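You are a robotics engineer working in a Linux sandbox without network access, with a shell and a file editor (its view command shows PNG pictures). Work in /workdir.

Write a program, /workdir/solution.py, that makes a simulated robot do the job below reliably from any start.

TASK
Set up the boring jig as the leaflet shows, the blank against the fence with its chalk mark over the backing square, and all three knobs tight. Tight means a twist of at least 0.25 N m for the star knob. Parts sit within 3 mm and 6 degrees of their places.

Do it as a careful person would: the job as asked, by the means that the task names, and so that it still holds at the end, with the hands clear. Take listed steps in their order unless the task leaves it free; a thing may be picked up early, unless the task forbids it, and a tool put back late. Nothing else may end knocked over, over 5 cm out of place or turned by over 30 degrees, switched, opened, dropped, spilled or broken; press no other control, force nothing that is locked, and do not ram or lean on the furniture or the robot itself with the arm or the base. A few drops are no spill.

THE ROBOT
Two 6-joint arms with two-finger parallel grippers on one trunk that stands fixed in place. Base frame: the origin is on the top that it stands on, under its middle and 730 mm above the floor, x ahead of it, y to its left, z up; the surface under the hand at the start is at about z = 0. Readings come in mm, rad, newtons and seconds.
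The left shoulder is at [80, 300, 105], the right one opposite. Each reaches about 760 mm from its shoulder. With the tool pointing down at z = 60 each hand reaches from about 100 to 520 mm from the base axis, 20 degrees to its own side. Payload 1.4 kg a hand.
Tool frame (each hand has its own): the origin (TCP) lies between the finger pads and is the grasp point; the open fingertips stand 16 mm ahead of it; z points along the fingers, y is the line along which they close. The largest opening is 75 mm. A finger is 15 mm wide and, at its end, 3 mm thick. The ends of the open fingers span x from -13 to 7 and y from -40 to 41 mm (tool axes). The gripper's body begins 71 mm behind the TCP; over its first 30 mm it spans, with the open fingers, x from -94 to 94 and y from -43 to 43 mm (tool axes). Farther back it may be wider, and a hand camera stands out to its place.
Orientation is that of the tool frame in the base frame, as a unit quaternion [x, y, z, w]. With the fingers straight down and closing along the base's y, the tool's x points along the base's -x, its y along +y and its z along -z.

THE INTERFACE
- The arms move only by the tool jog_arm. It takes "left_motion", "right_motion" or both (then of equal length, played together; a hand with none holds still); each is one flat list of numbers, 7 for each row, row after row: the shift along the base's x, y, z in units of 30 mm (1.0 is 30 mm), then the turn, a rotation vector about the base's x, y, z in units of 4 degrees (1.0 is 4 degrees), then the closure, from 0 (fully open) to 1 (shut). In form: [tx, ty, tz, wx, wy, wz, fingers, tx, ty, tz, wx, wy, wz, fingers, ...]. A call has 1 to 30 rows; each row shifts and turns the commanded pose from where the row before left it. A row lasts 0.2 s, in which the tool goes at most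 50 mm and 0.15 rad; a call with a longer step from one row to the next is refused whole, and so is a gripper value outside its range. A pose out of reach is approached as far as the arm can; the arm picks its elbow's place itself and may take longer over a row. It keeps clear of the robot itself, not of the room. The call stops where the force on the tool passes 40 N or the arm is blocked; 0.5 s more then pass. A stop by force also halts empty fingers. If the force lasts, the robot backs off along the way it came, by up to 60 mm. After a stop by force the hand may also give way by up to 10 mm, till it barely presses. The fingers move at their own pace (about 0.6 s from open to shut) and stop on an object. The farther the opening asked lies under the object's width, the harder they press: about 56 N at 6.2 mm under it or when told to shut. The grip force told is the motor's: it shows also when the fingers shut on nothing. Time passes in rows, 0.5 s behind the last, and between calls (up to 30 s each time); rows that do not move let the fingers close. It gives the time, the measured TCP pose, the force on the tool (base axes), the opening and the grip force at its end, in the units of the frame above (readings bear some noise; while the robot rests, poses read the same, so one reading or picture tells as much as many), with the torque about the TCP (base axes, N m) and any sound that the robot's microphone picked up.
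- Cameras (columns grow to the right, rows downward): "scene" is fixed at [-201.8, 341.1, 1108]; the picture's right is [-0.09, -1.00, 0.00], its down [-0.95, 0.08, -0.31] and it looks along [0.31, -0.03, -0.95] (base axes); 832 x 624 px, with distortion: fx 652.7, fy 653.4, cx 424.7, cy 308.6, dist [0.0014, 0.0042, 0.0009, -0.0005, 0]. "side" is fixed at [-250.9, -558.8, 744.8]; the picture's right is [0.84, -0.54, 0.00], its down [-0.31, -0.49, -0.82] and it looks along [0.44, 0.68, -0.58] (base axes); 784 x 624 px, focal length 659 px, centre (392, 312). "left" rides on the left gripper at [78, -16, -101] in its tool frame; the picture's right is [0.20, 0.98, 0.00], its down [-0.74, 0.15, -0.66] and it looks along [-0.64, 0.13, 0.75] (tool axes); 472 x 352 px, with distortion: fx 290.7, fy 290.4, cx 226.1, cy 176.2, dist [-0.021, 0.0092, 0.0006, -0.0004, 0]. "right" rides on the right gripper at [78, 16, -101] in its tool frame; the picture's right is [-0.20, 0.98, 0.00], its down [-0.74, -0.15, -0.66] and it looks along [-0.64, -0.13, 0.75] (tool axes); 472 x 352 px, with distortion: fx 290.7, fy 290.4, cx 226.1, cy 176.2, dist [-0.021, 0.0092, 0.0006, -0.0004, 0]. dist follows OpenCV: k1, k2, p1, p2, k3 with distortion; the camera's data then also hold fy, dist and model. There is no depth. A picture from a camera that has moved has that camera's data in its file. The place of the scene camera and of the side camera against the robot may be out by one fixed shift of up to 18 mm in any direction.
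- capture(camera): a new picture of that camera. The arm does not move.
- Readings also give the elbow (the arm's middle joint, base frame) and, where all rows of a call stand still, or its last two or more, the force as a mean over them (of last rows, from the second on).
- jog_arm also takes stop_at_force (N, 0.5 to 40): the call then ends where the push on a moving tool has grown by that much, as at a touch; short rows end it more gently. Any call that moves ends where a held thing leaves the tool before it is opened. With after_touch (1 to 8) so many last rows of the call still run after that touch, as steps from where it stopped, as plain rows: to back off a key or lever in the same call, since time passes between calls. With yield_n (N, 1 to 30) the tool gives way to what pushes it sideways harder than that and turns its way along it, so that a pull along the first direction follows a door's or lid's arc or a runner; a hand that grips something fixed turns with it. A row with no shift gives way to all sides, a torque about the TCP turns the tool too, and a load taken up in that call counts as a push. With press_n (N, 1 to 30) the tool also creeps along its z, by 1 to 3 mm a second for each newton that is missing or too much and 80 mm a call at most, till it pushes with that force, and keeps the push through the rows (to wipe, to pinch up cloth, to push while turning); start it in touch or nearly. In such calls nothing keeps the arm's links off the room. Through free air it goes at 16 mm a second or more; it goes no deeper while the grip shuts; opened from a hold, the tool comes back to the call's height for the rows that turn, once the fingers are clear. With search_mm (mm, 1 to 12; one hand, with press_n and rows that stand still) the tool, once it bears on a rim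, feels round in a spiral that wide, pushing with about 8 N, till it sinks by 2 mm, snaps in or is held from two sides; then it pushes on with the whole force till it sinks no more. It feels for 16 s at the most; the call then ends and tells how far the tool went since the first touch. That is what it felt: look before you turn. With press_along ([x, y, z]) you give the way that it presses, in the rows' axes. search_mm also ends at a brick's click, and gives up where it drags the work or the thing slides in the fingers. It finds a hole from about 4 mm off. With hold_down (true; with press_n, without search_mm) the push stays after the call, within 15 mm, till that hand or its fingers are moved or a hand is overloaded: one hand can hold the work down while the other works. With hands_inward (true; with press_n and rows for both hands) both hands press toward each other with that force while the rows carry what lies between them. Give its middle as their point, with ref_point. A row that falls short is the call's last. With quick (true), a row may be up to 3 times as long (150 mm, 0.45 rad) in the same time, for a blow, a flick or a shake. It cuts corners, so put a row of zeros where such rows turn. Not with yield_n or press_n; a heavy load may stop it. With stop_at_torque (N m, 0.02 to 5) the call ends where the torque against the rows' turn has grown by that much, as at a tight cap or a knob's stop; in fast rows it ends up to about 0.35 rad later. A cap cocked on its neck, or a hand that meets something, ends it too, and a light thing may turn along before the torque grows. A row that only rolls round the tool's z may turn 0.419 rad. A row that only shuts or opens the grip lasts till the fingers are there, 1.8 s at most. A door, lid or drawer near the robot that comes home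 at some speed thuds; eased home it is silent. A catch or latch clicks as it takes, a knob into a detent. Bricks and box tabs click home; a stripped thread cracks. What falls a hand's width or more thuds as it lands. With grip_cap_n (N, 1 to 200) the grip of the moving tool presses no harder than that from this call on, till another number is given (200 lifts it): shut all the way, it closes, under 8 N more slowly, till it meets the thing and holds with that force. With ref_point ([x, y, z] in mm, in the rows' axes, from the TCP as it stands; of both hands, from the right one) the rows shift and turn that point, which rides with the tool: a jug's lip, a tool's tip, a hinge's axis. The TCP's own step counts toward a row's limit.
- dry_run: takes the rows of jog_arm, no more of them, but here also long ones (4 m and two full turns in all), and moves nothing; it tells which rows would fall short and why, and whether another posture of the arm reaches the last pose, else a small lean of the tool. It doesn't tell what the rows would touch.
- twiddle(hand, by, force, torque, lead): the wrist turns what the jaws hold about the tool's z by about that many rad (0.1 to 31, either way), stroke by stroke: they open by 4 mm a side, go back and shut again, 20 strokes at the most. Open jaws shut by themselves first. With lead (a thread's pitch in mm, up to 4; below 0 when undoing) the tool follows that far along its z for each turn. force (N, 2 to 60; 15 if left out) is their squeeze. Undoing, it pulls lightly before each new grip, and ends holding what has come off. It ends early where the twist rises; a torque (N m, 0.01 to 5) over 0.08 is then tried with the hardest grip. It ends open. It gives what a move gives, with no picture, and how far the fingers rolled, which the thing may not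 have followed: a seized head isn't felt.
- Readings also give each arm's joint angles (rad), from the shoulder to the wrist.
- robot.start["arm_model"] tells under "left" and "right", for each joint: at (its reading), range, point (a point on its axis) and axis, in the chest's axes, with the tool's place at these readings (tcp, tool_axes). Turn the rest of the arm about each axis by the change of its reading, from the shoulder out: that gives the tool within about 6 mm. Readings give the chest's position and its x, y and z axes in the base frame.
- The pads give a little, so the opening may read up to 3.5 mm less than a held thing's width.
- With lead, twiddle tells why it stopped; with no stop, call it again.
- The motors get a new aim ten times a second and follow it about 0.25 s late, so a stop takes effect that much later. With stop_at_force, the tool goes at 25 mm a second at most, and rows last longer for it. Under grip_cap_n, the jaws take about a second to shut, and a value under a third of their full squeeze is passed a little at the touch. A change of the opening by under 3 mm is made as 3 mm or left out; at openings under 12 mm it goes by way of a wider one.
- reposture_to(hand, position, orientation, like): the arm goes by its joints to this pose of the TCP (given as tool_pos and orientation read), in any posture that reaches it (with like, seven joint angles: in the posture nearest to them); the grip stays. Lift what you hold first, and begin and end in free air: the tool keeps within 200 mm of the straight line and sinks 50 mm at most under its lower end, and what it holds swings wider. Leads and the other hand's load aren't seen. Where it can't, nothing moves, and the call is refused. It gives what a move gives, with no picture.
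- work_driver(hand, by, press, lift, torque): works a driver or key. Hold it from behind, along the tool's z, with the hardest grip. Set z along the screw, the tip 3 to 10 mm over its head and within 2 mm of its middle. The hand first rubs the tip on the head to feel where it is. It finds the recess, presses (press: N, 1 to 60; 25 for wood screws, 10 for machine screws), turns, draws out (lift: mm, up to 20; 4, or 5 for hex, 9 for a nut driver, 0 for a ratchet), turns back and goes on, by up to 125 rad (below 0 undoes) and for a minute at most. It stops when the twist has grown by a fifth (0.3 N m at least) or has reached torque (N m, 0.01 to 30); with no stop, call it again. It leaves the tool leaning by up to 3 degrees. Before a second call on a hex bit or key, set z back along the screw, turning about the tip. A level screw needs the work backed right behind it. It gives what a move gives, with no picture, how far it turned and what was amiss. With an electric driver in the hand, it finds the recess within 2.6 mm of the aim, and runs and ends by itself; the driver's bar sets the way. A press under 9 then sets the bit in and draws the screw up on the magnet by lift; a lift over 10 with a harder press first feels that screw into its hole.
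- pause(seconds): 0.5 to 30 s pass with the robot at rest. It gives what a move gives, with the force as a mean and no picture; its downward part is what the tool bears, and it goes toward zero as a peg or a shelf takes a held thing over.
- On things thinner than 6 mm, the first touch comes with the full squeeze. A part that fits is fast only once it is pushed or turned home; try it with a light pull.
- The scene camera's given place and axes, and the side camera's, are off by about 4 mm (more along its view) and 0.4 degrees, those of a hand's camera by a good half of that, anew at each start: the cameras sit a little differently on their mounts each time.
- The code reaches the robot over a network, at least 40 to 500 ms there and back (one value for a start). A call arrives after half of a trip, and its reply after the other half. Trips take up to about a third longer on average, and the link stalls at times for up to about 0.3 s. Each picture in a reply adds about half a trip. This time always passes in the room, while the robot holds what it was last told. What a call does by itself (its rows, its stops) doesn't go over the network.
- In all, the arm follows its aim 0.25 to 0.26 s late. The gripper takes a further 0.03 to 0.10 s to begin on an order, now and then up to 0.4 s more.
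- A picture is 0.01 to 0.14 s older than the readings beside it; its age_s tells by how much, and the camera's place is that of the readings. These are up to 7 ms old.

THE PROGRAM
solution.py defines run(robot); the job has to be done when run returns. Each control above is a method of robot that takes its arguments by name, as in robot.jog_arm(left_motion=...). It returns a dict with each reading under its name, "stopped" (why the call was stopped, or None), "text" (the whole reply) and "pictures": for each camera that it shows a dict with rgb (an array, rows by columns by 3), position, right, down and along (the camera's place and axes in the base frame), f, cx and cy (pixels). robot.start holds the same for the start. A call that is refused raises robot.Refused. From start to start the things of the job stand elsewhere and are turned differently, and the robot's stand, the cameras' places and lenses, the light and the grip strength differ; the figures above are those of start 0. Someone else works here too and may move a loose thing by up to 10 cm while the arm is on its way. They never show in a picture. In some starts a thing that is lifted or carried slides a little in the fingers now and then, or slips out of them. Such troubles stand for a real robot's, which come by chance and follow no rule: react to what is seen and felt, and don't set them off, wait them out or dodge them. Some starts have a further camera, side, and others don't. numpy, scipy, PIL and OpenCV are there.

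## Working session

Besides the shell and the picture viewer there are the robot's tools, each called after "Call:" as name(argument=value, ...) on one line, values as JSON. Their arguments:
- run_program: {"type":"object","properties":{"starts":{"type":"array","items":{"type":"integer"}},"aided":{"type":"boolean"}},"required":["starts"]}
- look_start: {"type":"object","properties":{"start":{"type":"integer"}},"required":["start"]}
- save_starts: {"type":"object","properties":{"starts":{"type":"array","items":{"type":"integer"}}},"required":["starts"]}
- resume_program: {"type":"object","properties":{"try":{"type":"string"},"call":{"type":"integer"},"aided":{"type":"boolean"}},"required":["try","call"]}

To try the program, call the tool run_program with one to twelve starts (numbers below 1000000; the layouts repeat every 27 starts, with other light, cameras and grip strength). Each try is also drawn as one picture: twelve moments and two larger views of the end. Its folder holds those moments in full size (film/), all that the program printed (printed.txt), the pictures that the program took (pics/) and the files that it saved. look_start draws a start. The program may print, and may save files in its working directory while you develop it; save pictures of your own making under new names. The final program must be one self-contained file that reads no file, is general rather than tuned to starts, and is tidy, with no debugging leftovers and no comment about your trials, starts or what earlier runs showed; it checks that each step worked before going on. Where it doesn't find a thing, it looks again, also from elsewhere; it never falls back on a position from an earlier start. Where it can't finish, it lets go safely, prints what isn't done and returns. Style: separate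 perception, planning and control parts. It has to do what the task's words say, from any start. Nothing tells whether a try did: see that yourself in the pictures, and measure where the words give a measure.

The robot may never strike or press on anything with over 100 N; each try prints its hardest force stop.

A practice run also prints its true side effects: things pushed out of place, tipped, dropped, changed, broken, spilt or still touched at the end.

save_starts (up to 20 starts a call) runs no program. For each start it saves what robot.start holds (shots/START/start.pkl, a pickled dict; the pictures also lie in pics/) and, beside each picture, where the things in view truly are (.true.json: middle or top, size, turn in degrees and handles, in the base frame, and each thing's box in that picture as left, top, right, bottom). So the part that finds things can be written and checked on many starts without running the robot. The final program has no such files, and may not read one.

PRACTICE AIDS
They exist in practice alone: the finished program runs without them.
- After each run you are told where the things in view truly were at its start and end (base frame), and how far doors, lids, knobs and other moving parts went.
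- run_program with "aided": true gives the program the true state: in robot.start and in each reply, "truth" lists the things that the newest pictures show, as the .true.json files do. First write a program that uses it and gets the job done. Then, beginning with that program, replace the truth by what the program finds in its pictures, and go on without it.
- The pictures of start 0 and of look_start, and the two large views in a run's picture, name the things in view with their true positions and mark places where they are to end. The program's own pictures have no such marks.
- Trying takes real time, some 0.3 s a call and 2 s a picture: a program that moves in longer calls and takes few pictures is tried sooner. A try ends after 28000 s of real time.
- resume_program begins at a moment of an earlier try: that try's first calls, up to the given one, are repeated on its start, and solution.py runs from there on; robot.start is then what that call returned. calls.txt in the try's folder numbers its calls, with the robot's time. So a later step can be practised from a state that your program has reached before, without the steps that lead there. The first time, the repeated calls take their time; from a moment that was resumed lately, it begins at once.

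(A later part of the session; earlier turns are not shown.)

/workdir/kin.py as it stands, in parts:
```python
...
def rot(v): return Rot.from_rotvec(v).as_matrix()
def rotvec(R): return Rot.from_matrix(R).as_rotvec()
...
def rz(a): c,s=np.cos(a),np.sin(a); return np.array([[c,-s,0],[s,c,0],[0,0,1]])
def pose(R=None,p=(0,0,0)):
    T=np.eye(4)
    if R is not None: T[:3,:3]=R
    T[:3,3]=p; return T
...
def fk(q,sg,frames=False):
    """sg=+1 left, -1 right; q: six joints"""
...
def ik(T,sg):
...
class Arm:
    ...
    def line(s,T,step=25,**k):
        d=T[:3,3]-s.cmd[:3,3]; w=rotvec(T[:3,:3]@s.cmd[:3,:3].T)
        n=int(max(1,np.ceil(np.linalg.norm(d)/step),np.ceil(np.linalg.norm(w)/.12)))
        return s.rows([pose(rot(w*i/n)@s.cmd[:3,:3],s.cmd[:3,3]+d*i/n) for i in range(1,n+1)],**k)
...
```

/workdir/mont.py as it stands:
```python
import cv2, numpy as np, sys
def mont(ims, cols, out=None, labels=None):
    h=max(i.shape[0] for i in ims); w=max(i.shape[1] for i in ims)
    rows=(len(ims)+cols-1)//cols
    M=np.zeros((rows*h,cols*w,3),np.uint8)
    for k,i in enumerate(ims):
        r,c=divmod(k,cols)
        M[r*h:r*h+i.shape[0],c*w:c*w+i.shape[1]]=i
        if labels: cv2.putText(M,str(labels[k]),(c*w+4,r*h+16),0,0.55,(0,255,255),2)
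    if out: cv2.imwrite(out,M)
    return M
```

Call:
run_program(starts=[12,39])

```text
start 12: the program ran to its end; ended at 166 s after 91 calls; force stops 0; side effects: none; picture: runs/005_start12/film.png
truly, at the start (base frame, mm): backing square middle [104.0, 86.0, 6.0], turned 21.0 degrees; beech fence middle [423.0, 250.0, 15.0], turned -90.0 degrees; washer middle [335.0, 527.0, 25.0], turned -90.0 degrees; stop pin middle [481.0, 288.0, 18.0], turned 86.0 degrees; washer middle [285.0, 527.0, 25.0], turned -90.0 degrees; stop pin middle [281.0, 604.0, 18.0], turned 111.0 degrees; opener blank middle [174.0, -65.0, 11.0], turned -14.0 degrees; heel block middle [366.0, -25.0, 13.0], turned -144.0 degrees; clamp bar middle [313.0, -133.0, 7.0], turned -100.0 degrees; star knob middle [484.0, 522.0, 12.0], turned 124.0 degrees; star knob middle [464.0, 446.0, 12.0], turned -141.0 degrees; star knob middle [289.0, 468.0, 27.0], turned -113.0 degrees; cross screwdriver middle [338.0, -225.0, 15.0], turned 0.0 degrees; stop holder middle [208.0, 485.0, 10.0], turned -90.0 degrees; screw block middle [463.0, -420.0, 11.0], turned -90.0 degrees; cast opener middle [258.0, -315.0, 17.0], turned 0.0 degrees
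truly, at the end (base frame, mm): backing square middle [104.0, 86.0, 6.0], turned 21.0 degrees; beech fence middle [423.0, 250.0, 15.0], turned -90.0 degrees; washer middle [335.0, 527.0, 25.0], turned -90.0 degrees; stop pin middle [481.0, 288.0, 18.0], turned 86.0 degrees; washer middle [285.0, 527.0, 25.0], turned -90.0 degrees; stop pin middle [281.0, 604.0, 18.0], turned 111.0 degrees; opener blank middle [174.0, -65.0, 11.0], turned -14.0 degrees; heel block middle [366.0, -25.0, 13.0], turned -144.0 degrees; clamp bar middle [313.0, -133.0, 7.0], turned -100.0 degrees; star knob middle [484.0, 522.0, 12.0], turned 124.0 degrees; star knob middle [464.0, 446.0, 12.0], turned -141.0 degrees; star knob middle [289.0, 468.0, 27.0], turned -113.0 degrees; jig base middle [278.0, 250.0, 41.0], turned -90.0 degrees; cross screwdriver middle [338.0, -225.0, 15.0], turned 0.0 degrees; screw block middle [463.0, -420.0, 11.0], turned -90.0 degrees; cast opener middle [258.0, -315.0, 17.0], turned 0.0 degrees
9 -0.3] [-0.1  0.  -0.1]
24 True [265. 204. 124.] [-1.8  0.2 -0.5] [ 0.02 -0.17  0.26  0.06 -0.25  0.22] [-2.4  2.2 -2. ] [ 0.1 -0.2 -0.2]
25 True [286. 212. 138.] [-1.5 -0.6 -0.7] [ 0.58 -0.48  0.59 -0.4   0.4  -0.04] [-3.1  0.3 -2.3] [-0.1 -0.2  0.1]
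26 True [272. 363. 135.] [-1.7  0.9 -0.1] [-0.07 -0.49  0.34 -0.04  0.42 -0.02] [4.9 0.2 2.8] [-0.1 -0.1  0.2]
27 True [291. 296. 126.] [ 0.4 -0.3 -0.5] [ 0.11  0.07  0.07 -0.19 -0.09 -0.23] [0.2 0.  0.1] [-0.  -0.2 -0.1]
28 True [281. 265. 145.] [-0.4 -1.5  1.2] [-0.    0.1  -0.46  0.31 -0.3   0.51] [1.1 0.6 1.8] [0.5 0.2 0.4]
29 True [257. 300. 135.] [-1.7 -0.1  0.1] [-0.03 -0.3   0.24 -0.02 -0.18  0.04] [-1.3  1.1 -1.6] [ 0.5 -0.  -0.1]
30 True [310. 176. 126.] [ 0.3  1.1 -0.9] [ 0.    0.13  0.07 -0.09  0.43 -0.12] [0.5 0.7 0.2] [ 0.2  0.1 -0.1]
31 True [259. 217. 136.] [ 2.4 -1.  -0.5] [ 0.3   0.44 -0.39 -0.15  0.37  0.47] [ 1.8 -0.8  0.7] [-0.4 -0.1  0.2]
32 True [285. 264. 165.] [ 1.7 -2.  -0.3] [ 0.48  0.39 -0.18 -0.23 -0.13  0.02] [-0.3 -0.6 -0.4] [-0.1 -0.1 -0.1]
33 True [293. 280. 125.] [-0.4  0.4 -0.8] [-0.22  0.15  0.05 -0.   -0.35  0.38] [1.7 0.4 1.1] [-0.1 -0.5 -0.2]
34 True [263. 303. 135.] [-1.  -1.1 -0.2] [ 0.22 -0.32  0.43 -0.21 -0.24 -0.28] [-3.  -1.  -2.3] [-0.1 -0.4 -0.3]
35 True [284. 338. 159.] [ 1.5  0.4 -1. ] [ 0.16  0.22  0.07 -0.45  0.3   0.52] [ 1.4 -0.9  0.9] [-0.   0.2 -0. ]
36 True [256. 290. 132.] [ 1.  -0.4  1.9] [-0.23  0.01 -0.41  0.16 -0.23 -0.11] [-0.2  1.6  0. ] [-0.1  0.3 -0.4]
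37 True [293. 193. 134.] [-1.2  1.4  0.2] [ 0.03 -0.2   0.01  0.28  0.23 -0.62] [5.  0.1 1.9] [-0.  -0.   0.5]
38 True [275. 307. 128.] [ 2.  -1.6 -0.7] [ 0.03  0.59 -0.46 -0.14 -0.37  0.14] [-0.8 -1.  -0.6] [ 0.5  0.1 -0.1]
39 True [293. 209. 142.] [ 0.7 -0.1 -1.3] [ 0.22  0.14 -0.08 -0.21  0.49 -0.02] [ 1.5 -0.1  0.2] [-0.   0.5  0.1]
40 True [304. 292. 153.] [-0.4  0.7 -0.3] [-0.41 -0.11  0.   -0.04 -0.47  0.1 ] [-2.5  1.2 -1.5] [-0.2 -0.1 -0.1]
41 True [277. 315. 130.] [ 1.2 -0.4 -0.1] [ 0.36  0.28 -0.24 -0.06  0.3   0.18] [ 1.5 -0.9  1.3] [0. 0. 0.]
42 True [247. 221. 171.] [ 0.7 -0.9 -1.1] [-0.11 -0.04  0.21 -0.38 -0.26 -0.26] [-0.2  1.3 -1.1] [0.  0.3 0.3]
43 True [257. 335. 142.] [-0.1 -0.6  0.5] [ 0.5  -0.41  0.11 -0.11  0.38  0.  ] [3.  0.8 2.6] [-0.3 -0.2 -0.2]
44 True [244. 231. 146.] [-0.6  0.4  0.6] [-0.27  0.08 -0.23  0.36 -0.27  0.12] [-2.2  2.1 -2.7] [-0.   0.1 -0. ]
45 True [256. 284. 147.] [ 0.3  0.3 -0.1] [ 0.26 -0.02  0.09 -0.12  0.17 -0.4 ] [ 2.7 -1.   3.8] [-0.  -0.4 -0.2]

start 39: the program ran to its end; ended at 158 s after 91 calls; force stops 0; side effects: none; picture: runs/005_start39/film.png
truly, at the start (base frame, mm): backing square middle [104.0, 86.0, 6.0], turned 21.0 degrees; beech fence middle [423.0, 250.0, 15.0], turned -90.0 degrees; washer middle [335.0, 527.0, 25.0], turned -90.0 degrees; stop pin middle [481.0, 288.0, 18.0], turned 86.0 degrees; washer middle [285.0, 527.0, 25.0], turned -90.0 degrees; stop pin middle [281.0, 604.0, 18.0], turned 111.0 degrees; opener blank middle [174.0, -65.0, 11.0], turned -14.0 degrees; heel block middle [366.0, -25.0, 13.0], turned -144.0 degrees; clamp bar middle [313.0, -133.0, 7.0], turned -100.0 degrees; star knob middle [484.0, 522.0, 12.0], turned 124.0 degrees; star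 knob middle [464.0, 446.0, 12.0], turned -141.0 degrees; star knob middle [289.0, 468.0, 27.0], turned -113.0 degrees; cross screwdriver middle [338.0, -225.0, 15.0], turned 0.0 degrees; stop holder middle [208.0, 485.0, 10.0], turned -90.0 degrees; screw block middle [463.0, -420.0, 11.0], turned -90.0 degrees; cast opener middle [258.0, -315.0, 17.0], turned 0.0 degrees
truly, at the end (base frame, mm): backing square middle [104.0, 86.0, 6.0], turned 21.0 degrees; beech fence middle [423.0, 250.0, 15.0], turned -90.0 degrees; washer middle [335.0, 527.0, 25.0], turned -90.0 degrees; stop pin middle [481.0, 288.0, 18.0], turned 86.0 degrees; washer middle [285.0, 527.0, 25.0], turned -90.0 degrees; stop pin middle [281.0, 604.0, 18.0], turned 111.0 degrees; opener blank middle [174.0, -65.0, 11.0], turned -14.0 degrees; heel block middle [366.0, -25.0, 13.0], turned -144.0 degrees; clamp bar middle [313.0, -133.0, 7.0], turned -100.0 degrees; star knob middle [484.0, 522.0, 12.0], turned 124.0 degrees; star knob middle [464.0, 446.0, 12.0], turned -141.0 degrees; star knob middle [289.0, 468.0, 27.0], turned -113.0 degrees; jig base middle [278.0, 250.0, 41.0], turned -90.0 degrees; cross screwdriver middle [338.0, -225.0, 15.0], turned 0.0 degrees; screw block middle [463.0, -420.0, 11.0], turned -90.0 degrees; cast opener middle [258.0, -315.0, 17.0], turned 0.0 degrees
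 -0.3]
24 True [265. 204. 124.] [-0.5  0.8  0.1] [-0.2  -0.17  0.2   0.01 -0.07  0.22] [-1.7  3.7 -3.1] [-0.2  0.2 -0.4]
25 True [286. 212. 138.] [-0.6 -0.  -0. ] [ 0.35 -0.19  0.19 -0.11  0.51 -0.04] [-5.9  2.  -3.3] [ 0.1  0.2 -0.1]
26 True [272. 363. 135.] [ 0.4 -0.1 -0.4] [ 0.27 -0.2   0.22 -0.33  0.19  0.21] [3.2 0.3 1.7] [-0.  -0.4  0.1]
27 True [291. 296. 126.] [0.1 0.  0.4] [ 0.11 -0.04 -0.16  0.1   0.2   0.11] [-4.3  0.8 -2.7] [0.1 0.1 0.2]
28 True [281. 265. 145.] [-0.3 -0.4 -0.1] [-0.06  0.22 -0.17  0.14 -0.13  0.4 ] [-0.7  0.2 -1.1] [ 0.3 -0.   0.1]
29 True [257. 300. 135.] [-1.   0.6 -0.6] [-0.32 -0.3   0.41 -0.19 -0.24 -0.47] [-2.4  1.  -2.5] [-0.1  0.4 -0.2]
30 True [310. 176. 126.] [-1.5  2.4 -0.5] [-0.28 -0.27  0.47 -0.03  0.03 -0.52] [ 1.   1.  -0.1] [ 0.1 -0.1 -0.1]
31 True [259. 217. 136.] [ 1.2 -0.9 -0.5] [ 0.3   0.15 -0.05 -0.26  0.14  0.13] [ 4.3 -1.5  2.6] [-0.3 -0.2 -0.1]
32 True [285. 264. 165.] [ 1.5 -0.7 -0.4] [ 0.31  0.34 -0.12 -0.23  0.1   0.02] [ 1.8 -0.2  1.6] [-0.  -0.1 -0.3]
33 True [293. 280. 125.] [-0.2 -0.6 -0.1] [ 0.06  0.03 -0.07 -0.   -0.17  0.43] [-1.5  1.7 -1.8] [ 0.1 -0.2  0.1]
34 True [263. 303. 135.] [-0.1 -0.3 -0.3] [-0.01 -0.21  0.31 -0.33 -0.13 -0.34] [-4.4 -1.5 -3.2] [-0.1  0.1 -0.3]
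35 True [284. 338. 159.] [ 1.  -0.1 -0.7] [ 0.04  0.22 -0.04 -0.11  0.02 -0.12] [ 0.4  1.3 -2. ] [-0.   0.1  0.1]
36 True [256. 290. 132.] [-0.3 -0.3 -0.5] [-0.12 -0.22  0.16 -0.13 -0.23  0.29] [ 3.9 -2.7  3. ] [-0.3  0.1  0.2]
37 True [293. 193. 134.] [-1.7  1.2 -0.1] [ 0.14 -0.2   0.13  0.28  0.28 -0.34] [-3.4  0.5 -1.9] [-0.1 -0.2  0.3]
38 True [275. 307. 128.] [ 1.8 -1.7  0.2] [ 0.03  0.48 -0.46  0.09 -0.48  0.14] [ 0.2 -1.3  1.1] [-0.3 -0.  -0.5]
39 True [293. 209. 142.] [-0.9 -0.9 -0.7] [ 0.33  0.03  0.03 -0.03  0.32 -0.25] [ 2.1 -0.5  0.5] [ 0.1  0.4 -0.1]
40 True [304. 292. 153.] [-2.  -0.4 -0.3] [ 0.11 -0.51  0.4  -0.15 -0.18  0.5 ] [-2.1  2.1 -1.1] [ 0.1 -0.1  0.3]
41 True [277. 315. 130.] [ 1.2 -1.3 -0.1] [ 0.42  0.16 -0.12 -0.29  0.07  0.52] [ 5.7 -0.6  1.6] [ 0.3 -0.  -0.1]
42 True [247. 221. 171.] [ 1.7 -0.3 -1.2] [-0.68  0.13  0.21 -0.49 -0.77 -0.6 ] [1.6 0.2 1. ] [-0.1  0.1 -0.2]
43 True [257. 335. 142.] [ 0.6 -0.4 -0.2] [ 0.5  -0.3   0.11 -0.23  0.38  0.23] [3.3 0.6 3.3] [-0.4 -0.2  0.1]
44 True [244. 231. 146.] [ 0.6  0.1 -0.2] [-0.16  0.31 -0.17  0.02 -0.15  0.12] [-2.8  2.5 -3.7] [ 0.  -0.3 -0. ]
45 True [256. 284. 147.] [ 0.2 -1.1  1.1] [ 0.32  0.15 -0.31  0.28  0.17  0.06] [-1.6  0.5 -1.1] [-0.2  0.5 -0.2]
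```

```bash
cd /workdir; cat > vis.py <<'E'
import cv2
from kin import *
inv=np.linalg.inv
def apply(T,P): return P@T[:3,:3].T+T[:3,3]
class View:
    def __init__(s,c):
        s.c=c; s.rgb=c['rgb']; s.h,s.w=s.rgb.shape[:2]
        s.f=np.array([c['f'],c.get('fy',c['f'])]); s.c0=np.array([c['cx'],c['cy']]); s.k=c.get('dist',np.zeros(5))
        s.T=pose(Rot.from_matrix(np.array([c['right'],c['down'],c['along']]).T).as_matrix(),c['position'])
        s.im=cv2.GaussianBlur(np.sqrt(s.rgb.astype(np.float32)/255),(0,0),.7)
        s.mask=np.zeros((s.h,s.w),np.uint8)
    def proj(s,X):
        z=np.maximum(X[...,2],1); x=X[...,0]/z; y=X[...,1]/z; k=s.k
        r2=np.minimum(x*x+y*y,2); g=1+k[0]*r2+k[1]*r2*r2
        return np.stack([x*g+2*k[2]*x*y+k[3]*(r2+2*x*x),y*g+k[2]*(r2+2*y*y)+2*k[3]*x*y],-1)*s.f+s.c0
    def free(s,uv):
        u=np.round(uv[...,0]).astype(int); v=np.round(uv[...,1]).astype(int)
        ok=(u>=2)&(v>=2)&(u<s.w-2)&(v<s.h-2)
        return ok&(s.mask[np.clip(v,0,s.h-1),np.clip(u,0,s.w-1)]==0)
    def sample(s,uv,im=None):
        uv=uv.astype(np.float32); return cv2.remap(s.im if im is None else im,uv[...,0],uv[...,1],cv2.INTER_LINEAR,borderMode=cv2.BORDER_REPLICATE)
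def seg(a,b,step=2.5,n=None):
    a=np.array(a,float); b=np.array(b,float); L=np.linalg.norm(b-a); n=n or max(1,int(L/step))
    t=(np.arange(n)+.5)/n
    return np.hstack([a+t[:,None]*(b-a),np.tile((b-a)/L,(n,1))])
def circ(c,r,n=20):
    t=np.arange(n)*2*np.pi/n; return np.stack([c[0]+r*np.cos(t),c[1]+r*np.sin(t),np.full(n,c[2]),-np.sin(t),np.cos(t),0*t],1)
def find_edges(v,uv,n,R):
    t=np.stack([-n[:,1],n[:,0]],1); d=np.arange(-R-1,R+1.01,.5)
    pr=sum(v.sample(uv[:,None]+d[None,:,None]*n[:,None]+o*t[:,None]) for o in (-1.2,0,1.2))/3
    g=np.linalg.norm(pr[:,2:]-pr[:,:-2],axis=2); d=d[1:-1]
    peak=(g[:,1:-1]>=g[:,2:])&(g[:,1:-1]>g[:,:-2])&v.free(uv[:,None]+d[None,1:-1,None]*n[:,None])
    sc=np.where(peak,g[:,1:-1]*np.exp(-.5*(d[1:-1]/(.7*R))**2),0); i=sc.argmax(1)+1; r=np.arange(len(uv))
    a,b,c=g[r,i-1],g[r,i],g[r,i+1]
    return d[i]+.25*(a-c)/np.minimum(a-2*b+c,-1e-6),np.where(sc.max(1)>0,b,0)
def project_edges(v,T,E):
    X=apply(T,E[:,:3]); uv=v.proj(X); t=v.proj(X+.2*E[:,3:6]@T[:3,:3].T)-uv
    t/=np.linalg.norm(t,axis=1)[:,None]+1e-9
    return X,uv,np.stack([t[:,1],-t[:,0]],1)
def fit(v,model,T,radii=(8,5,3,2,2),sig=(.2,.2,.2,30,30,30)):
    T0=T.copy(); W=np.diag(1/np.array(sig)**2)
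    for R in radii:
        E=model(inv(T)[:3,3]); X,uv,n=project_edges(v,T,E); ok=v.free(uv)&(X[:,2]>20); idx=np.nonzero(ok)[0]
        E,uv,n=E[ok],uv[ok],n[ok]; d,g=find_edges(v,uv,n,R); tgt=uv+d[:,None]*n; w0=g**2/(g**2+.02**2)
        for it in range(3):
            X=apply(T,E[:,:3]); r=((tgt-v.proj(X))*n).sum(1)
            a=np.hstack([n*v.f/X[:,2:],-(n*v.f*X[:,:2]).sum(1,keepdims=True)/X[:,2:]**2])@T[:3,:3]
            J=np.hstack([np.cross(E[:,:3],a),a]); w=w0/(1+(r/(.25*R))**2)**2
            D=inv(T0)@T; e=np.r_[rotvec(D[:3,:3]),D[:3,3]]
            H=J.T@(J*w[:,None]); x=np.linalg.solve(H+W,J.T@(w*r)-W@e); T=T@pose(rot(x[:3]),x[3:])
    return dict(T=T,H=H,idx=idx,tgt=tgt,n=n,w=w,r=r,uv=uv,score=w.mean())
def shift_search(v,model,T,R=40):
    E=model(inv(T)[:3,3]); X,uv,n=project_edges(v,T,E); ok=v.free(uv); uv,n=uv[ok],n[ok]
    b=cv2.GaussianBlur(v.im,(0,0),1.5); gx=cv2.Sobel(b,-1,1,0).sum(2); gy=cv2.Sobel(b,-1,0,1).sum(2)
    m=np.hypot(gx,gy)+.3; G=np.dstack([gx/m,gy/m])*(v.mask==0)[...,None]; G=G.astype(np.float32)
    S=np.stack(np.meshgrid(np.arange(-R,R+1,2),np.arange(-R,R+1,2)),-1).reshape(-1,2)
    sc=(np.abs((v.sample(uv[None]+S[:,None],G)*n).sum(2))).mean(1); s=S[sc.argmax()]/v.f
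    return pose(rot([-s[1],s[0],0]))@T
def draw(v,model,T,z=1.3):
    im=cv2.resize(v.rgb[...,::-1],None,fx=z,fy=z,interpolation=cv2.INTER_CUBIC)
    E=model(inv(T)[:3,3]); X,uv,n=project_edges(v,T,E)
    for p in uv[v.free(uv)]: cv2.circle(im,tuple(np.round(((p+.5)*z-.5)*16).astype(int).tolist()),12,(0,255,0),-1,cv2.LINE_AA,4)
    return im
E
cat > cal1.py <<'E'
from vis import *
from mont import mont
import sys
G=dict(h1=-105.5,h2=-71.2,h3=80.4,h4=115,hy=10,hr=6.25,px=-30,py=10,pw=25.8,nw=13,nl=43,ex=35,ey=-69,ew=18.8,el=12.8,sx=116,sy=53,cx=35,cy=-35,sr=4,sh=49,ch=49,bw=90)
def base_model(G):
    g=type('g',(),G)
    def poly(P,ns): return [seg((*P[i],0),(*P[(i+1)%len(P)],0),n=ns[i%len(ns)]) for i in range(len(P))]
    E=poly([(-150,-g.bw),(150,-g.bw),(150,g.bw),(-150,g.bw)],[60,36])
    a,b,c=g.pw,g.nw,g.nl
    E+=poly(np.array([(-a,-a),(-b,-a),(-b,-c),(b,-c),(b,-a),(a,-a),(a,a),(b,a),(b,c),(-b,c),(-b,a),(-a,a)])+[g.px,g.py],[4,5,8,5,4,18])
    E+=poly(np.array([(-1,-1),(1,-1),(1,1),(-1,1)])*[g.ew,g.el]+[g.ex,g.ey],[12,8])
    E+=[circ((x,g.hy,0),g.hr) for x in (g.h1,g.h2,g.h3,g.h4)]
    E=np.vstack(E)
    def model(eye):
        S=[E]
        for x,y,h in ((-g.sx,g.sy,g.sh),(g.sx,g.sy,g.sh),(g.cx,g.cy,g.ch)):
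            d=eye[:2]-[x,y]; L=np.linalg.norm(d); an=np.arctan2(d[1],d[0]); al=np.arccos(min(1,g.sr/L))
            for sgn in (-1,1):
                p=np.array([x,y])+g.sr*np.array([np.cos(an+sgn*al),np.sin(an+sgn*al)]); S.append(seg((*p,2),(*p,h-3),n=10))
            t=an+np.pi+np.linspace(-1,1,7); S.append(np.stack([x+3.5*np.cos(t),y+3.5*np.sin(t),0*t+h,-np.sin(t),np.cos(t),0*t],1))
        return np.vstack(S)
    return model
if __name__=='__main__':
  out={}
  for run in ('005_start12','005_start39'):
    C=pickle.load(open('runs/%s/caps.pkl'%run,'rb'))
    med=np.percentile(np.array([c['rgb'].astype(np.float32)[...,0] for c in C]),90,axis=0)
    mask=cv2.dilate((med<np.percentile(med,70)*.6).astype(np.uint8),np.ones((7,7),np.uint8))
    B=pose(rz(-np.pi/2),(278,250,32)); m=base_model(G); ims=[]; res=[]
    for c in C:
        v=View(c); v.mask=mask; T=inv(v.T)@B
        T=shift_search(v,m,T); r=fit(v,m,T,(10,8,6,4,3,2,2)); res.append((c,mask,r))
        D=B@inv(r['T']); ims.append(draw(v,m,r['T'],1))
        if len(res)<12: print(round(r['score'],2),len(r['w']),np.round(np.degrees(rotvec(D[:3,:3]@v.T[:3,:3].T)),2),np.round(D[:3,3]-v.T[:3,3],1))
    print(np.round([r['score'] for _,_,r in res],2))
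    out[run]=res
  mont(ims[:12],4,'v/a.png'); pickle.dump(out,open('cal1.pkl','wb'))
E
time python3 cal1.py
```

```text
0.57 192 [ 0.38 -1.2   1.47] [ 0.4 -2.  -5.3]
0.62 233 [ 1.24 -0.73  1.3 ] [-0.1 -2.6 -6.5]
0.53 322 [ 0.08 -1.68  1.63] [-3.  -5.8 -5.8]
0.56 352 [ 0.71 -0.16  1.58] [-7.  -1.  -1.8]
0.57 290 [ 0.12 -2.19  1.31] [-3.4 -6.1 -7.7]
0.62 187 [ 1.44 -0.73  1.14] [ 1.   2.2 -6.9]
0.31 326 [-0.04  1.8   1.31] [12.  -0.3  1.4]
0.62 230 [ 1.06 -0.12  1.35] [ 1.6  1.  -6.6]
0.61 312 [-0.12 -1.31  1.78] [ 1.  -3.1 -3.6]
0.59 205 [ 1.   -1.95  1.12] [ 1.8  2.3 -4. ]
0.58 347 [ 0.83 -1.74  1.38] [-3.1 -4.9 -6.4]
[0.57 0.62 0.53 0.56 0.57 0.62 0.31 0.62 0.61 0.59 0.58 0.65 0.57 0.63
 0.59 0.61 0.57 0.53 0.58 0.59 0.47 0.59 0.56 0.54 0.55 0.55 0.56 0.52
 0.64 0.59 0.51 0.58 0.59 0.6  0.52 0.52 0.51 0.59 0.5  0.61 0.54 0.55
 0.6  0.57 0.52]
0.58 184 [ 0.86 -1.24  1.76] [-1.3  1.  -5. ]
0.64 233 [ 1.64 -0.42  1.41] [-1.9  0.4 -6.2]
0.51 321 [ 0.47 -1.92  1.83] [-2.3 -1.8 -5. ]
0.53 351 [ 0.78 -0.67  1.97] [-4.   0.5 -0.9]
0.53 301 [ 0.48 -2.52  1.45] [-1.4 -3.  -5.8]
0.62 182 [ 1.55 -0.22  1.24] [-2.2  1.6 -6.4]
0.56 320 [ 1.17 -1.05  1.85] [-1.2  1.  -5.2]
0.62 230 [1.34 0.36 1.34] [-1.6  1.6 -6.3]
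0.6 311 [ 0.26 -1.24  2.21] [-0.9  0.2 -4. ]
0.61 201 [ 1.01 -1.53  1.39] [-1.7  1.  -3.4]
0.53 353 [ 1.23 -2.19  1.51] [-1.6 -1.7 -5.7]
[0.58 0.64 0.51 0.53 0.53 0.62 0.56 0.62 0.6  0.61 0.53 0.64 0.51 0.63
 0.59 0.56 0.53 0.53 0.57 0.55 0.47 0.61 0.61 0.53 0.55 0.55 0.6  0.5
 0.61 0.6  0.51 0.57 0.59 0.6  0.53 0.51 0.51 0.59 0.53 0.58 0.56 0.53
 0.63 0.54 0.52]
real	0m5.610s
user	0m5.365s
sys	0m0.481s
```

View /workdir/v/a.png

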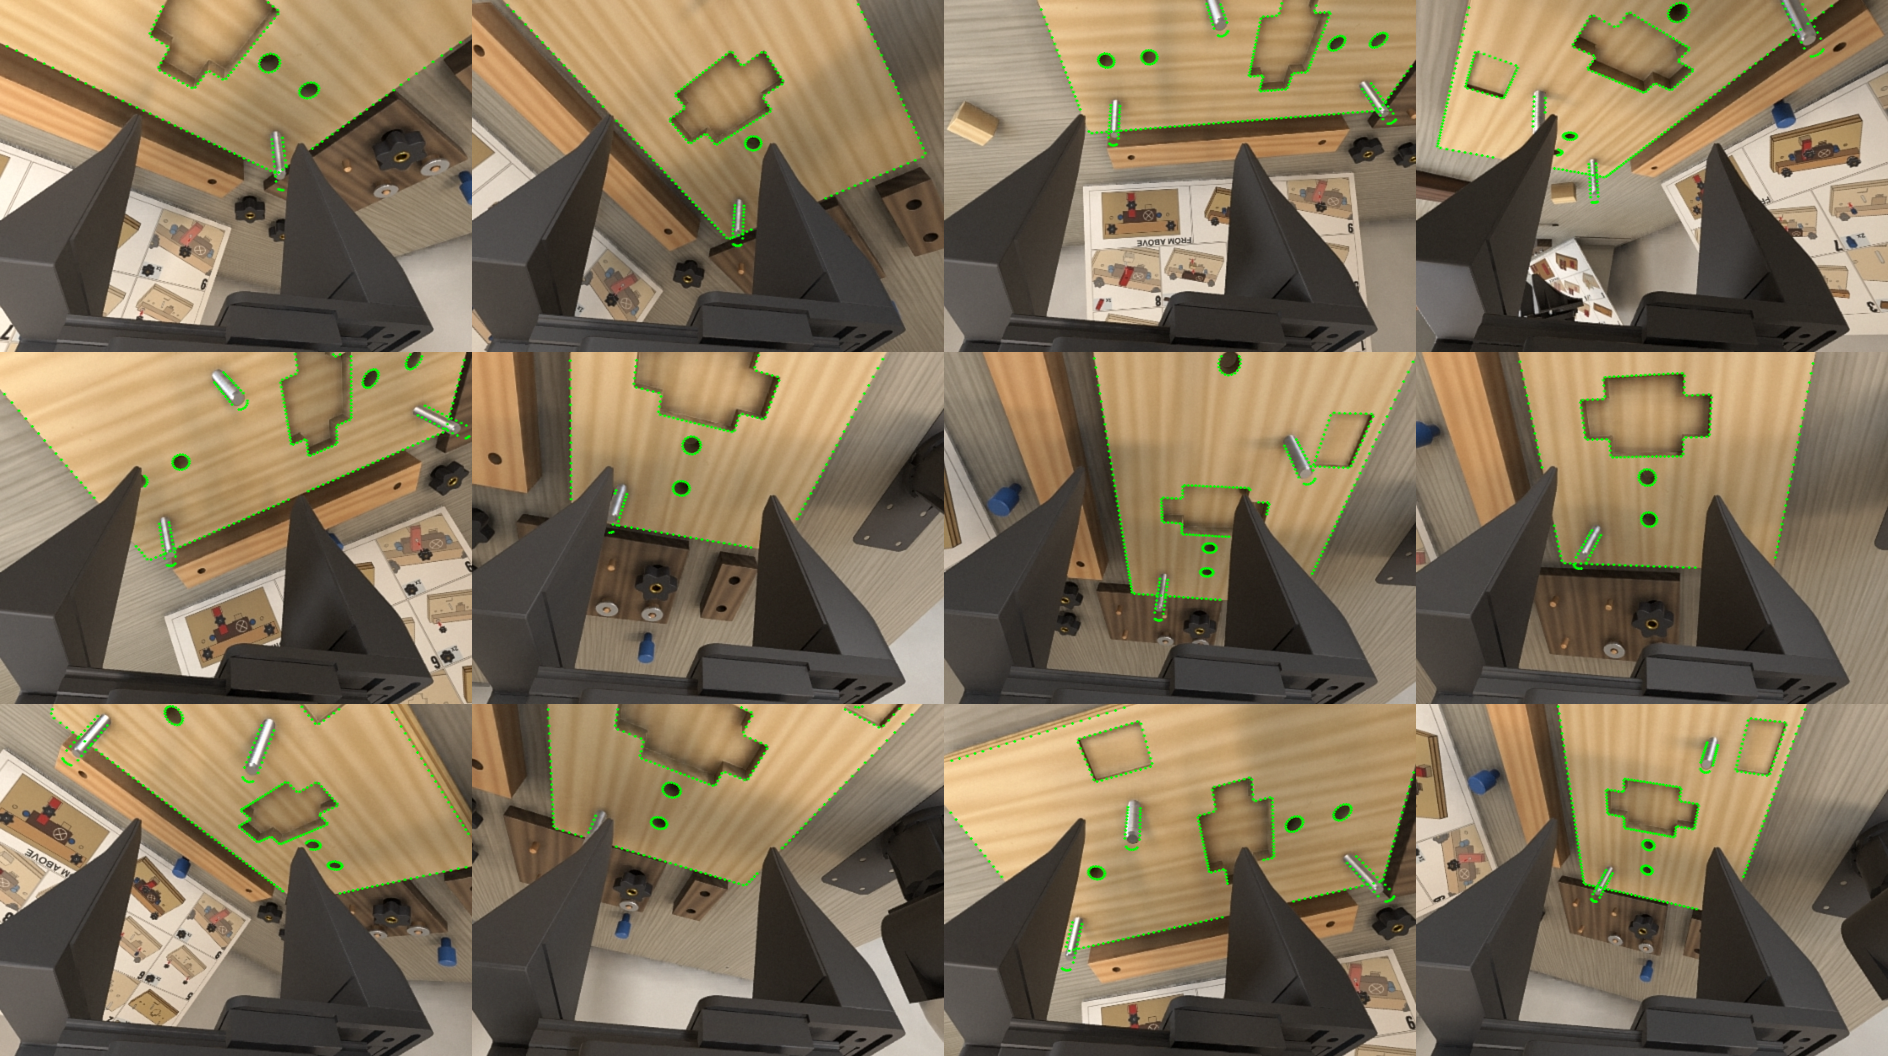

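```bash
cd /workdir; cat > cal2.py <<'E'
from cal1 import *
D=pickle.load(open('cal1.pkl','rb')); G=dict(G,sh=45,ch=45)
allr=[(View(c),mask,r) for run in D for c,mask,r in D[run]]
for v,mask,r in allr: v.mask=mask
keys=list(G); Ts=[r['T'] for v,m,r in allr]
for it in range(6):
    m=base_model(G); ms=[base_model(dict(G,**{k:G[k]+.01})) for k in keys]
    A=np.eye(len(keys))*.01; b=np.zeros(len(keys)); sc=[]
    for i,(v,mask,_) in enumerate(allr):
        r=fit(v,m,Ts[i],(6,4,3,3) if it<3 else (3,2,2)); Ts[i]=T=r['T']; sc.append(r['score'])
        if r['score']<.45: continue
        eye=inv(T)[:3,3]; f=lambda m,T:(v.proj(apply(T,m(eye)[r['idx'],:3]))*r['n']).sum(1)
        f0=f(m,T); res=(r['tgt']*r['n']).sum(1)-f0
        Jg=np.stack([(f(mm,T)-f0)/.01 for mm in ms],1)
        Jp=np.stack([(f(m,T@pose(rot(e[:3]),e[3:]))-f0)/1e-4 for e in np.eye(6)*1e-4],1)
        w=np.sqrt(r['w'])[:,None]; Jg*=w; Jp*=w; res=res*w[:,0]
        Q=np.linalg.qr(Jp)[0]; Jg-=Q@(Q.T@Jg); res-=Q@(Q.T@res); A+=Jg.T@Jg; b+=Jg.T@res
    x=np.linalg.solve(A,b); G={k:G[k]+d for k,d in zip(keys,x)}
    print(np.mean(sc),{k:round(float(v),2) for k,v in G.items()})
m=base_model(G); out=[]
for (v,mask,_),T in zip(allr,Ts):
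    r=fit(v,m,T,(3,2,2)); c=v.c; out.append(dict(Tc=v.T,T=c['T'],q=c['q'],cmd=c['cmd'],F=c['F'],B=r['T'],H=r['H'],score=r['score']))
    if len(out)%15==0: print(np.sqrt((r['w']*r['r']**2).sum()/r['w'].sum()))
pickle.dump(out,open('cal2.pkl','wb'))
print(np.round(inv(out[0]['T'])@out[0]['Tc'],4)); print(np.round(inv(out[50]['T'])@out[50]['Tc'],4))
E
python3 cal2.py
```

```text
0.6518846087972802 {'h1': -104.95, 'h2': -70.61, 'h3': 80.85, 'h4': 115.19, 'hy': 9.98, 'hr': 5.83, 'px': -29.83, 'py': 9.87, 'pw': 25.6, 'nw': 13.02, 'nl': 42.97, 'ex': 35.15, 'ey': -69.08, 'ew': 18.68, 'el': 12.75, 'sx': 115.59, 'sy': 53.15, 'cx': 35.13, 'cy': -35.15, 'sr': 3.98, 'sh': 44.85, 'ch': 44.21, 'bw': 90.0}
0.7710071204734505 {'h1': -104.92, 'h2': -70.58, 'h3': 80.84, 'h4': 115.17, 'hy': 9.94, 'hr': 5.8, 'px': -29.82, 'py': 9.84, 'pw': 25.57, 'nw': 13.02, 'nl': 42.96, 'ex': 35.17, 'ey': -69.09, 'ew': 18.66, 'el': 12.74, 'sx': 115.3, 'sy': 53.28, 'cx': 35.11, 'cy': -35.17, 'sr': 3.97, 'sh': 44.8, 'ch': 43.61, 'bw': 89.99}
0.7871878393491554 {'h1': -104.94, 'h2': -70.61, 'h3': 80.81, 'h4': 115.14, 'hy': 9.93, 'hr': 5.8, 'px': -29.85, 'py': 9.83, 'pw': 25.57, 'nw': 13.02, 'nl': 42.95, 'ex': 35.14, 'ey': -69.09, 'ew': 18.65, 'el': 12.73, 'sx': 115.18, 'sy': 53.37, 'cx': 35.05, 'cy': -35.17, 'sr': 3.96, 'sh': 44.77, 'ch': 43.26, 'bw': 89.98}
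0.7325594061924472 {'h1': -104.96, 'h2': -70.63, 'h3': 80.78, 'h4': 115.12, 'hy': 9.92, 'hr': 5.8, 'px': -29.87, 'py': 9.83, 'pw': 25.56, 'nw': 13.02, 'nl': 42.95, 'ex': 35.12, 'ey': -69.1, 'ew': 18.65, 'el': 12.73, 'sx': 115.13, 'sy': 53.37, 'cx': 35.04, 'cy': -35.18, 'sr': 3.97, 'sh': 44.8, 'ch': 43.17, 'bw': 89.98}
0.7343338428911413 {'h1': -104.96, 'h2': -70.64, 'h3': 80.77, 'h4': 115.11, 'hy': 9.92, 'hr': 5.8, 'px': -29.88, 'py': 9.83, 'pw': 25.56, 'nw': 13.02, 'nl': 42.95, 'ex': 35.11, 'ey': -69.1, 'ew': 18.65, 'el': 12.73, 'sx': 115.11, 'sy': 53.36, 'cx': 35.05, 'cy': -35.19, 'sr': 3.98, 'sh': 44.83, 'ch': 43.12, 'bw': 89.98}
0.7351914866285532 {'h1': -104.97, 'h2': -70.64, 'h3': 80.77, 'h4': 115.11, 'hy': 9.92, 'hr': 5.8, 'px': -29.89, 'py': 9.83, 'pw': 25.56, 'nw': 13.02, 'nl': 42.95, 'ex': 35.1, 'ey': -69.09, 'ew': 18.65, 'el': 12.73, 'sx': 115.1, 'sy': 53.36, 'cx': 35.05, 'cy': -35.19, 'sr': 3.99, 'sh': 44.86, 'ch': 43.1, 'bw': 89.98}
0.17189757750792778
0.14649453510428023
0.1490755993802354
0.1720258342559789
0.1438890454893492
0.13987919761682363
[[ 2.027000e-01 -7.392000e-01 -6.422000e-01  7.840010e+01]
 [ 9.792000e-01  1.513000e-01  1.349000e-01 -1.657060e+01]
 [-2.500000e-03 -6.562000e-01  7.545000e-01 -1.003581e+02]
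 [ 0.000000e+00  0.000000e+00  0.000000e+00  1.000000e+00]]
[[ 2.010000e-01 -7.375000e-01 -6.447000e-01  7.812940e+01]
 [ 9.796000e-01  1.506000e-01  1.331000e-01 -1.577310e+01]
 [-1.000000e-03 -6.583000e-01  7.528000e-01 -1.001759e+02]
 [ 0.000000e+00  0.000000e+00  0.000000e+00  1.000000e+00]]
```

```bash
cd /workdir
cat > cal3.py <<'E'
from kin import *
from scipy.optimize import least_squares
inv=np.linalg.inv
np.set_printoptions(linewidth=200,suppress=True,precision=2)
O=pickle.load(open('cal2.pkl','rb'))
AX=[2,1,1,1,0,2]
def grav(q,sg=1):
    T,F=fk(q,sg,True)
    ms=[(1,[0,0,132],1.2),(2,[-45,0,130],1.0),(3,[0,0,50],.4),(4,[0,0,10],.4),(5,[10,0,80],.8)]
    sgn=[-sg,1,1,1,-sg,-sg]; tau=np.zeros(6)
    for j in range(6):
        for l,c,m in ms:
            if l>=j: tau[j]+=sgn[j]*F[j][:3,AX[j]]@np.cross((F[l]@np.r_[c,1])[:3]-F[j][:3,3],[0,0,-9.81*m])/1000
    return tau
B=pose(rz(-np.pi/2),(278,250,36))
for R in (O[:45],O[45:]):
    R=[o for o in R if o['score']>.55]
    for o in R: o['qq']=ik(o['T'],1); o['g']=grav(o['qq']); o['X']=inv(o['T'])@o['Tc']; o['L']=np.linalg.cholesky(inv(inv(o['H'])*.3**2+np.diag([.001]*3+[.2]*3)**2)).T
    def res(x,mode,raw=False):
        out=[]
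        for o in R:
            q=o['qq']+x[:6]
            if mode>0: q=q+x[12:18]*o['g']
            if mode>1: q=q+x[18:24]*np.tanh(o['g']/.05)
            if mode>2: q=q+x[24:30]*(o['qq']-[0,0,1.5,1.3,1.57,0])
            Tc=fk(q,1)@o['X']@pose(rot(x[6:9]),x[9:12]); D=inv(o['B'])@inv(Tc)@B
            e=np.r_[rotvec(D[:3,:3]),D[:3,3]]
            if raw:
                Tt=B@inv(o['B'])@inv(o['X']@pose(rot(x[6:9]),x[9:12])); out.append(np.r_[np.degrees(ik(Tt,1)-q),Tt[:3,3]-fk(q,1)[:3,3]])
            else: out.append(o['L']@e)
        return np.array(out) if raw else np.r_[np.concatenate(out),x[:6]/.05,x[6:9]/.004,x[9:12]/2,x[12:]/.05]
    for mode in range(4):
        s=least_squares(res,np.zeros(30),args=(mode,),x_scale='jac'); x=s.x
        print(mode,round(s.cost),'off',np.degrees(x[:6]),'he',np.degrees(x[6:9]),x[9:12],'\n   c',np.degrees(x[12:18]),'bl',np.degrees(x[18:24]),'lin',np.degrees(x[24:]),'\n   rms',res(x,mode,True).std(0))
    print(np.array([o['g'] for o in R]).mean(0),np.array([o['g'] for o in R]).std(0))
E
python3 cal3.py
```

```text
0 1226 off [ 0.56 -1.14  2.32 -2.29  1.42  1.97] he [ 0.08 -0.14 -0.11] [-1.52  5.36 -4.49] 
   c [0. 0. 0. 0. 0. 0.] bl [0. 0. 0. 0. 0. 0.] lin [0. 0. 0. 0. 0. 0.] 
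   rms [0.32 0.18 0.24 0.3  0.21 0.35 0.61 0.79 0.81]
1 754 off [ 0.58 -1.51  4.68 -2.13  1.43  2.01] he [ 0.09 -0.17 -0.08] [-1.34  4.69 -3.77] 
   c [-0.    0.07 -0.48  0.9  -0.07  5.01] bl [0. 0. 0. 0. 0. 0.] lin [0. 0. 0. 0. 0. 0.] 
   rms [0.33 0.19 0.16 0.15 0.21 0.36 0.48 0.86 0.39]
2 747 off [ 0.58 -0.75  2.35 -2.13  1.43  2.01] he [ 0.09 -0.17 -0.07] [-1.33  4.68 -3.77] 
   c [ 0.    0.07 -0.48  0.81 -0.24 -0.4 ] bl [-0.   -0.75  2.35  0.03  0.03  0.3 ] lin [0. 0. 0. 0. 0. 0.] 
   rms [0.33 0.19 0.16 0.15 0.2  0.36 0.48 0.87 0.39]
3 653 off [ 0.57 -2.59  3.15 -2.32  1.45  2.04] he [ 0.08 -0.18 -0.07] [-1.31  5.15 -4.26] 
   c [ 0.    0.78 -0.77  1.05 -0.72 -0.49] bl [-0.   -2.59  3.15  0.03  0.02  0.27] lin [ 0.13 -5.11  0.21  0.73 -0.17 -0.06] 
   rms [0.29 0.17 0.15 0.14 0.19 0.35 0.41 0.76 0.31]
[0.   4.08 5.32 0.05 0.02 0.  ] [0.   1.2  0.21 0.24 0.12 0.01]
0 1193 off [ 0.57 -1.1   2.21 -2.25  1.44  2.05] he [-0.13  0.27  0.12] [ 2.3   5.9  -4.41] 
   c [0. 0. 0. 0. 0. 0.] bl [0. 0. 0. 0. 0. 0.] lin [0. 0. 0. 0. 0. 0.] 
   rms [0.31 0.17 0.22 0.28 0.23 0.36 0.61 0.72 0.74]
1 733 off [ 0.59 -1.46  4.32 -2.04  1.45  2.08] he [-0.12  0.25  0.13] [ 2.43  5.08 -3.55] 
   c [-0.    0.07 -0.44  0.89 -0.01  5.04] bl [0. 0. 0. 0. 0. 0.] lin [0. 0. 0. 0. 0. 0.] 
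   rms [0.32 0.17 0.15 0.14 0.23 0.37 0.45 0.79 0.35]
2 725 off [ 0.59 -0.73  2.18 -2.04  1.45  2.08] he [-0.12  0.25  0.13] [ 2.44  5.09 -3.56] 
   c [-0.    0.07 -0.45  0.85 -0.33 -0.45] bl [-0.   -0.73  2.18  0.01  0.05  0.3 ] lin [0. 0. 0. 0. 0. 0.] 
   rms [0.32 0.17 0.15 0.14 0.23 0.37 0.45 0.79 0.34]
3 647 off [ 0.59 -2.48  3.03 -2.34  1.47  2.11] he [-0.11  0.25  0.14] [ 2.46  5.84 -4.36] 
   c [-0.    0.75 -0.73  1.09 -0.58 -0.46] bl [-0.   -2.48  3.03  0.02  0.05  0.19] lin [ 0.04 -4.88  0.21  0.78 -0.   -0.06] 
   rms [0.31 0.16 0.15 0.14 0.21 0.35 0.37 0.74 0.28]
[0.   4.09 5.33 0.06 0.03 0.  ] [0.   1.19 0.21 0.24 0.12 0.01]
```

```bash
cd /workdir; cat > cal4.py <<'E'
exec(open('cal3.py').read().split('B=pose')[0])
for R in (O[:45],O[45:]):
    prev=None
    for o in R:
        o['qq']=ik(o['T'],1); o['dir']=np.zeros(6) if prev is None else o['qq']-prev; prev=o['qq']
    R=[o for o in R[1:] if o['score']>.55]
    for o in R: o['g']=grav(o['qq']); o['X']=inv(o['T'])@o['Tc']; o['L']=np.linalg.cholesky(inv(inv(o['H'])*.3**2+np.diag([.001]*3+[.2]*3)**2)).T
    def res(x,mode,raw=False):
        out=[]; B=pose(rz(-np.pi/2),np.array([278,250,36])+x[30:33]*100)
        for o in R:
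            q=o['qq']+x[:6]+x[12:18]*(o['g']-[0,4,5.3,0,0,0])*[0,1,1,1,1,0]
            if mode>0: q=q+x[18:24]*np.tanh(o['dir']/.02)
            if mode>1: q=q+x[24:30]*np.tanh(o['g']/.05)*[0,0,0,1,1,0]
            Tc=fk(q,1)@o['X']@pose(rot(x[6:9]),x[9:12]); D=inv(o['B'])@inv(Tc)@B
            e=np.r_[rotvec(D[:3,:3]),D[:3,3]]
            if raw:
                Tt=B@inv(o['B'])@inv(o['X']@pose(rot(x[6:9]),x[9:12])); out.append(np.r_[np.degrees(ik(Tt,1)-q),Tt[:3,3]-fk(q,1)[:3,3]])
            else: out.append(o['L']@e)
        return np.array(out) if raw else np.r_[np.concatenate(out),x[:6]/.05,x[6:9]/.004,x[9:12]/2,x[12:]/.05]
    for mode in range(3):
        s=least_squares(res,np.zeros(33),args=(mode,),x_scale='jac'); x=s.x
        print(mode,round(s.cost),'off',np.degrees(x[:6]),'he',np.degrees(x[6:9]),x[9:12],'B',x[30:]*100,'\n   c',np.degrees(x[12:18]),'dir',np.degrees(x[18:24]),'gsign',np.degrees(x[24:30]),'\n   rms',res(x,mode,True).std(0))
    x[18:24]=0; r=res(x,2,True)
r=np.array(r); d=np.degrees([o['dir'] for o in R]); qq=np.degrees([o['qq'] for o in R])
import cv2
im=np.full((400,1800,3),255,np.uint8)
for j in range(6):
    for row,xx in enumerate((np.tanh(d[:,j]/10),(qq[:,j]-qq[:,j].mean())/np.ptp(qq[:,j])*1.6)):
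        cv2.rectangle(im,(j*300,row*200),(j*300+299,row*200+199),(0,0,0)); cv2.line(im,(j*300,row*200+100),(j*300+299,row*200+100),(200,200,200))
        for a,b in zip(xx,r[:,j]): cv2.circle(im,(int(j*300+150+a*140),int(row*200+100-b*120)),3,(255,0,0),-1)
cv2.imwrite('v/a.png',im)
E
python3 cal4.py
```

```text
0 462 off [ 0.29 -0.61  0.71 -1.29  1.44  1.72] he [ 0.08 -0.16 -0.1 ] [-1.28  3.18 -2.36] B [2.97 0.92 2.15] 
   c [-0.    0.05 -0.14  0.61 -0.31  0.  ] dir [-0.  0. -0. -0. -0. -0.] gsign [ 0.  0. -0. -0. -0. -0.] 
   rms [0.18 0.13 0.12 0.12 0.16 0.23 0.36 0.41 0.25]
1 290 off [ 0.3  -0.43  0.36 -1.11  1.45  1.72] he [ 0.06 -0.15 -0.11] [-1.34  3.36 -2.49] B [3.73 0.73 3.29] 
   c [ 0.    0.03 -0.09  0.44 -0.47 -0.  ] dir [-0.13 -0.01 -0.01 -0.02 -0.04 -0.03] gsign [ 0. -0.  0. -0.  0.  0.] 
   rms [0.17 0.12 0.1  0.11 0.16 0.17 0.33 0.28 0.22]
2 278 off [ 0.29 -0.42  0.34 -1.09  1.44  1.72] he [ 0.06 -0.14 -0.1 ] [-1.32  3.31 -2.44] B [3.78 0.75 3.27] 
   c [ 0.    0.02 -0.09  0.27 -0.73 -0.  ] dir [-0.13 -0.01 -0.01 -0.03 -0.03 -0.03] gsign [-0.    0.    0.    0.05  0.05 -0.  ] 
   rms [0.17 0.12 0.1  0.1  0.16 0.16 0.32 0.28 0.22]
0 523 off [ 0.28 -0.7   0.79 -1.31  1.46  1.77] he [-0.13  0.26  0.11] [ 2.47  4.02 -2.58] B [2.36 1.06 2.19] 
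   c [-0.    0.05 -0.18  0.65 -0.22  0.  ] dir [-0.  0. -0.  0. -0. -0.] gsign [ 0.  0. -0.  0.  0. -0.] 
   rms [0.21 0.14 0.12 0.12 0.19 0.26 0.35 0.45 0.23]
1 374 off [ 0.3  -0.54  0.54 -1.22  1.47  1.77] he [-0.14  0.27  0.09] [ 2.38  4.22 -2.77] B [3.03 0.88 2.97] 
   c [ 0.    0.03 -0.15  0.52 -0.43 -0.  ] dir [-0.12 -0.02 -0.01 -0.01 -0.04 -0.04] gsign [-0.  0. -0. -0.  0.  0.] 
   rms [0.2  0.13 0.11 0.11 0.19 0.21 0.32 0.35 0.2 ]
2 364 off [ 0.29 -0.53  0.53 -1.21  1.47  1.77] he [-0.14  0.28  0.1 ] [ 2.41  4.21 -2.75] B [3.06 0.88 2.99] 
   c [ 0.    0.03 -0.15  0.42 -0.76  0.  ] dir [-0.12 -0.01 -0.01 -0.01 -0.03 -0.04] gsign [ 0.   -0.   -0.    0.03  0.06 -0.  ] 
   rms [0.2  0.13 0.11 0.11 0.19 0.21 0.32 0.35 0.2 ]
```

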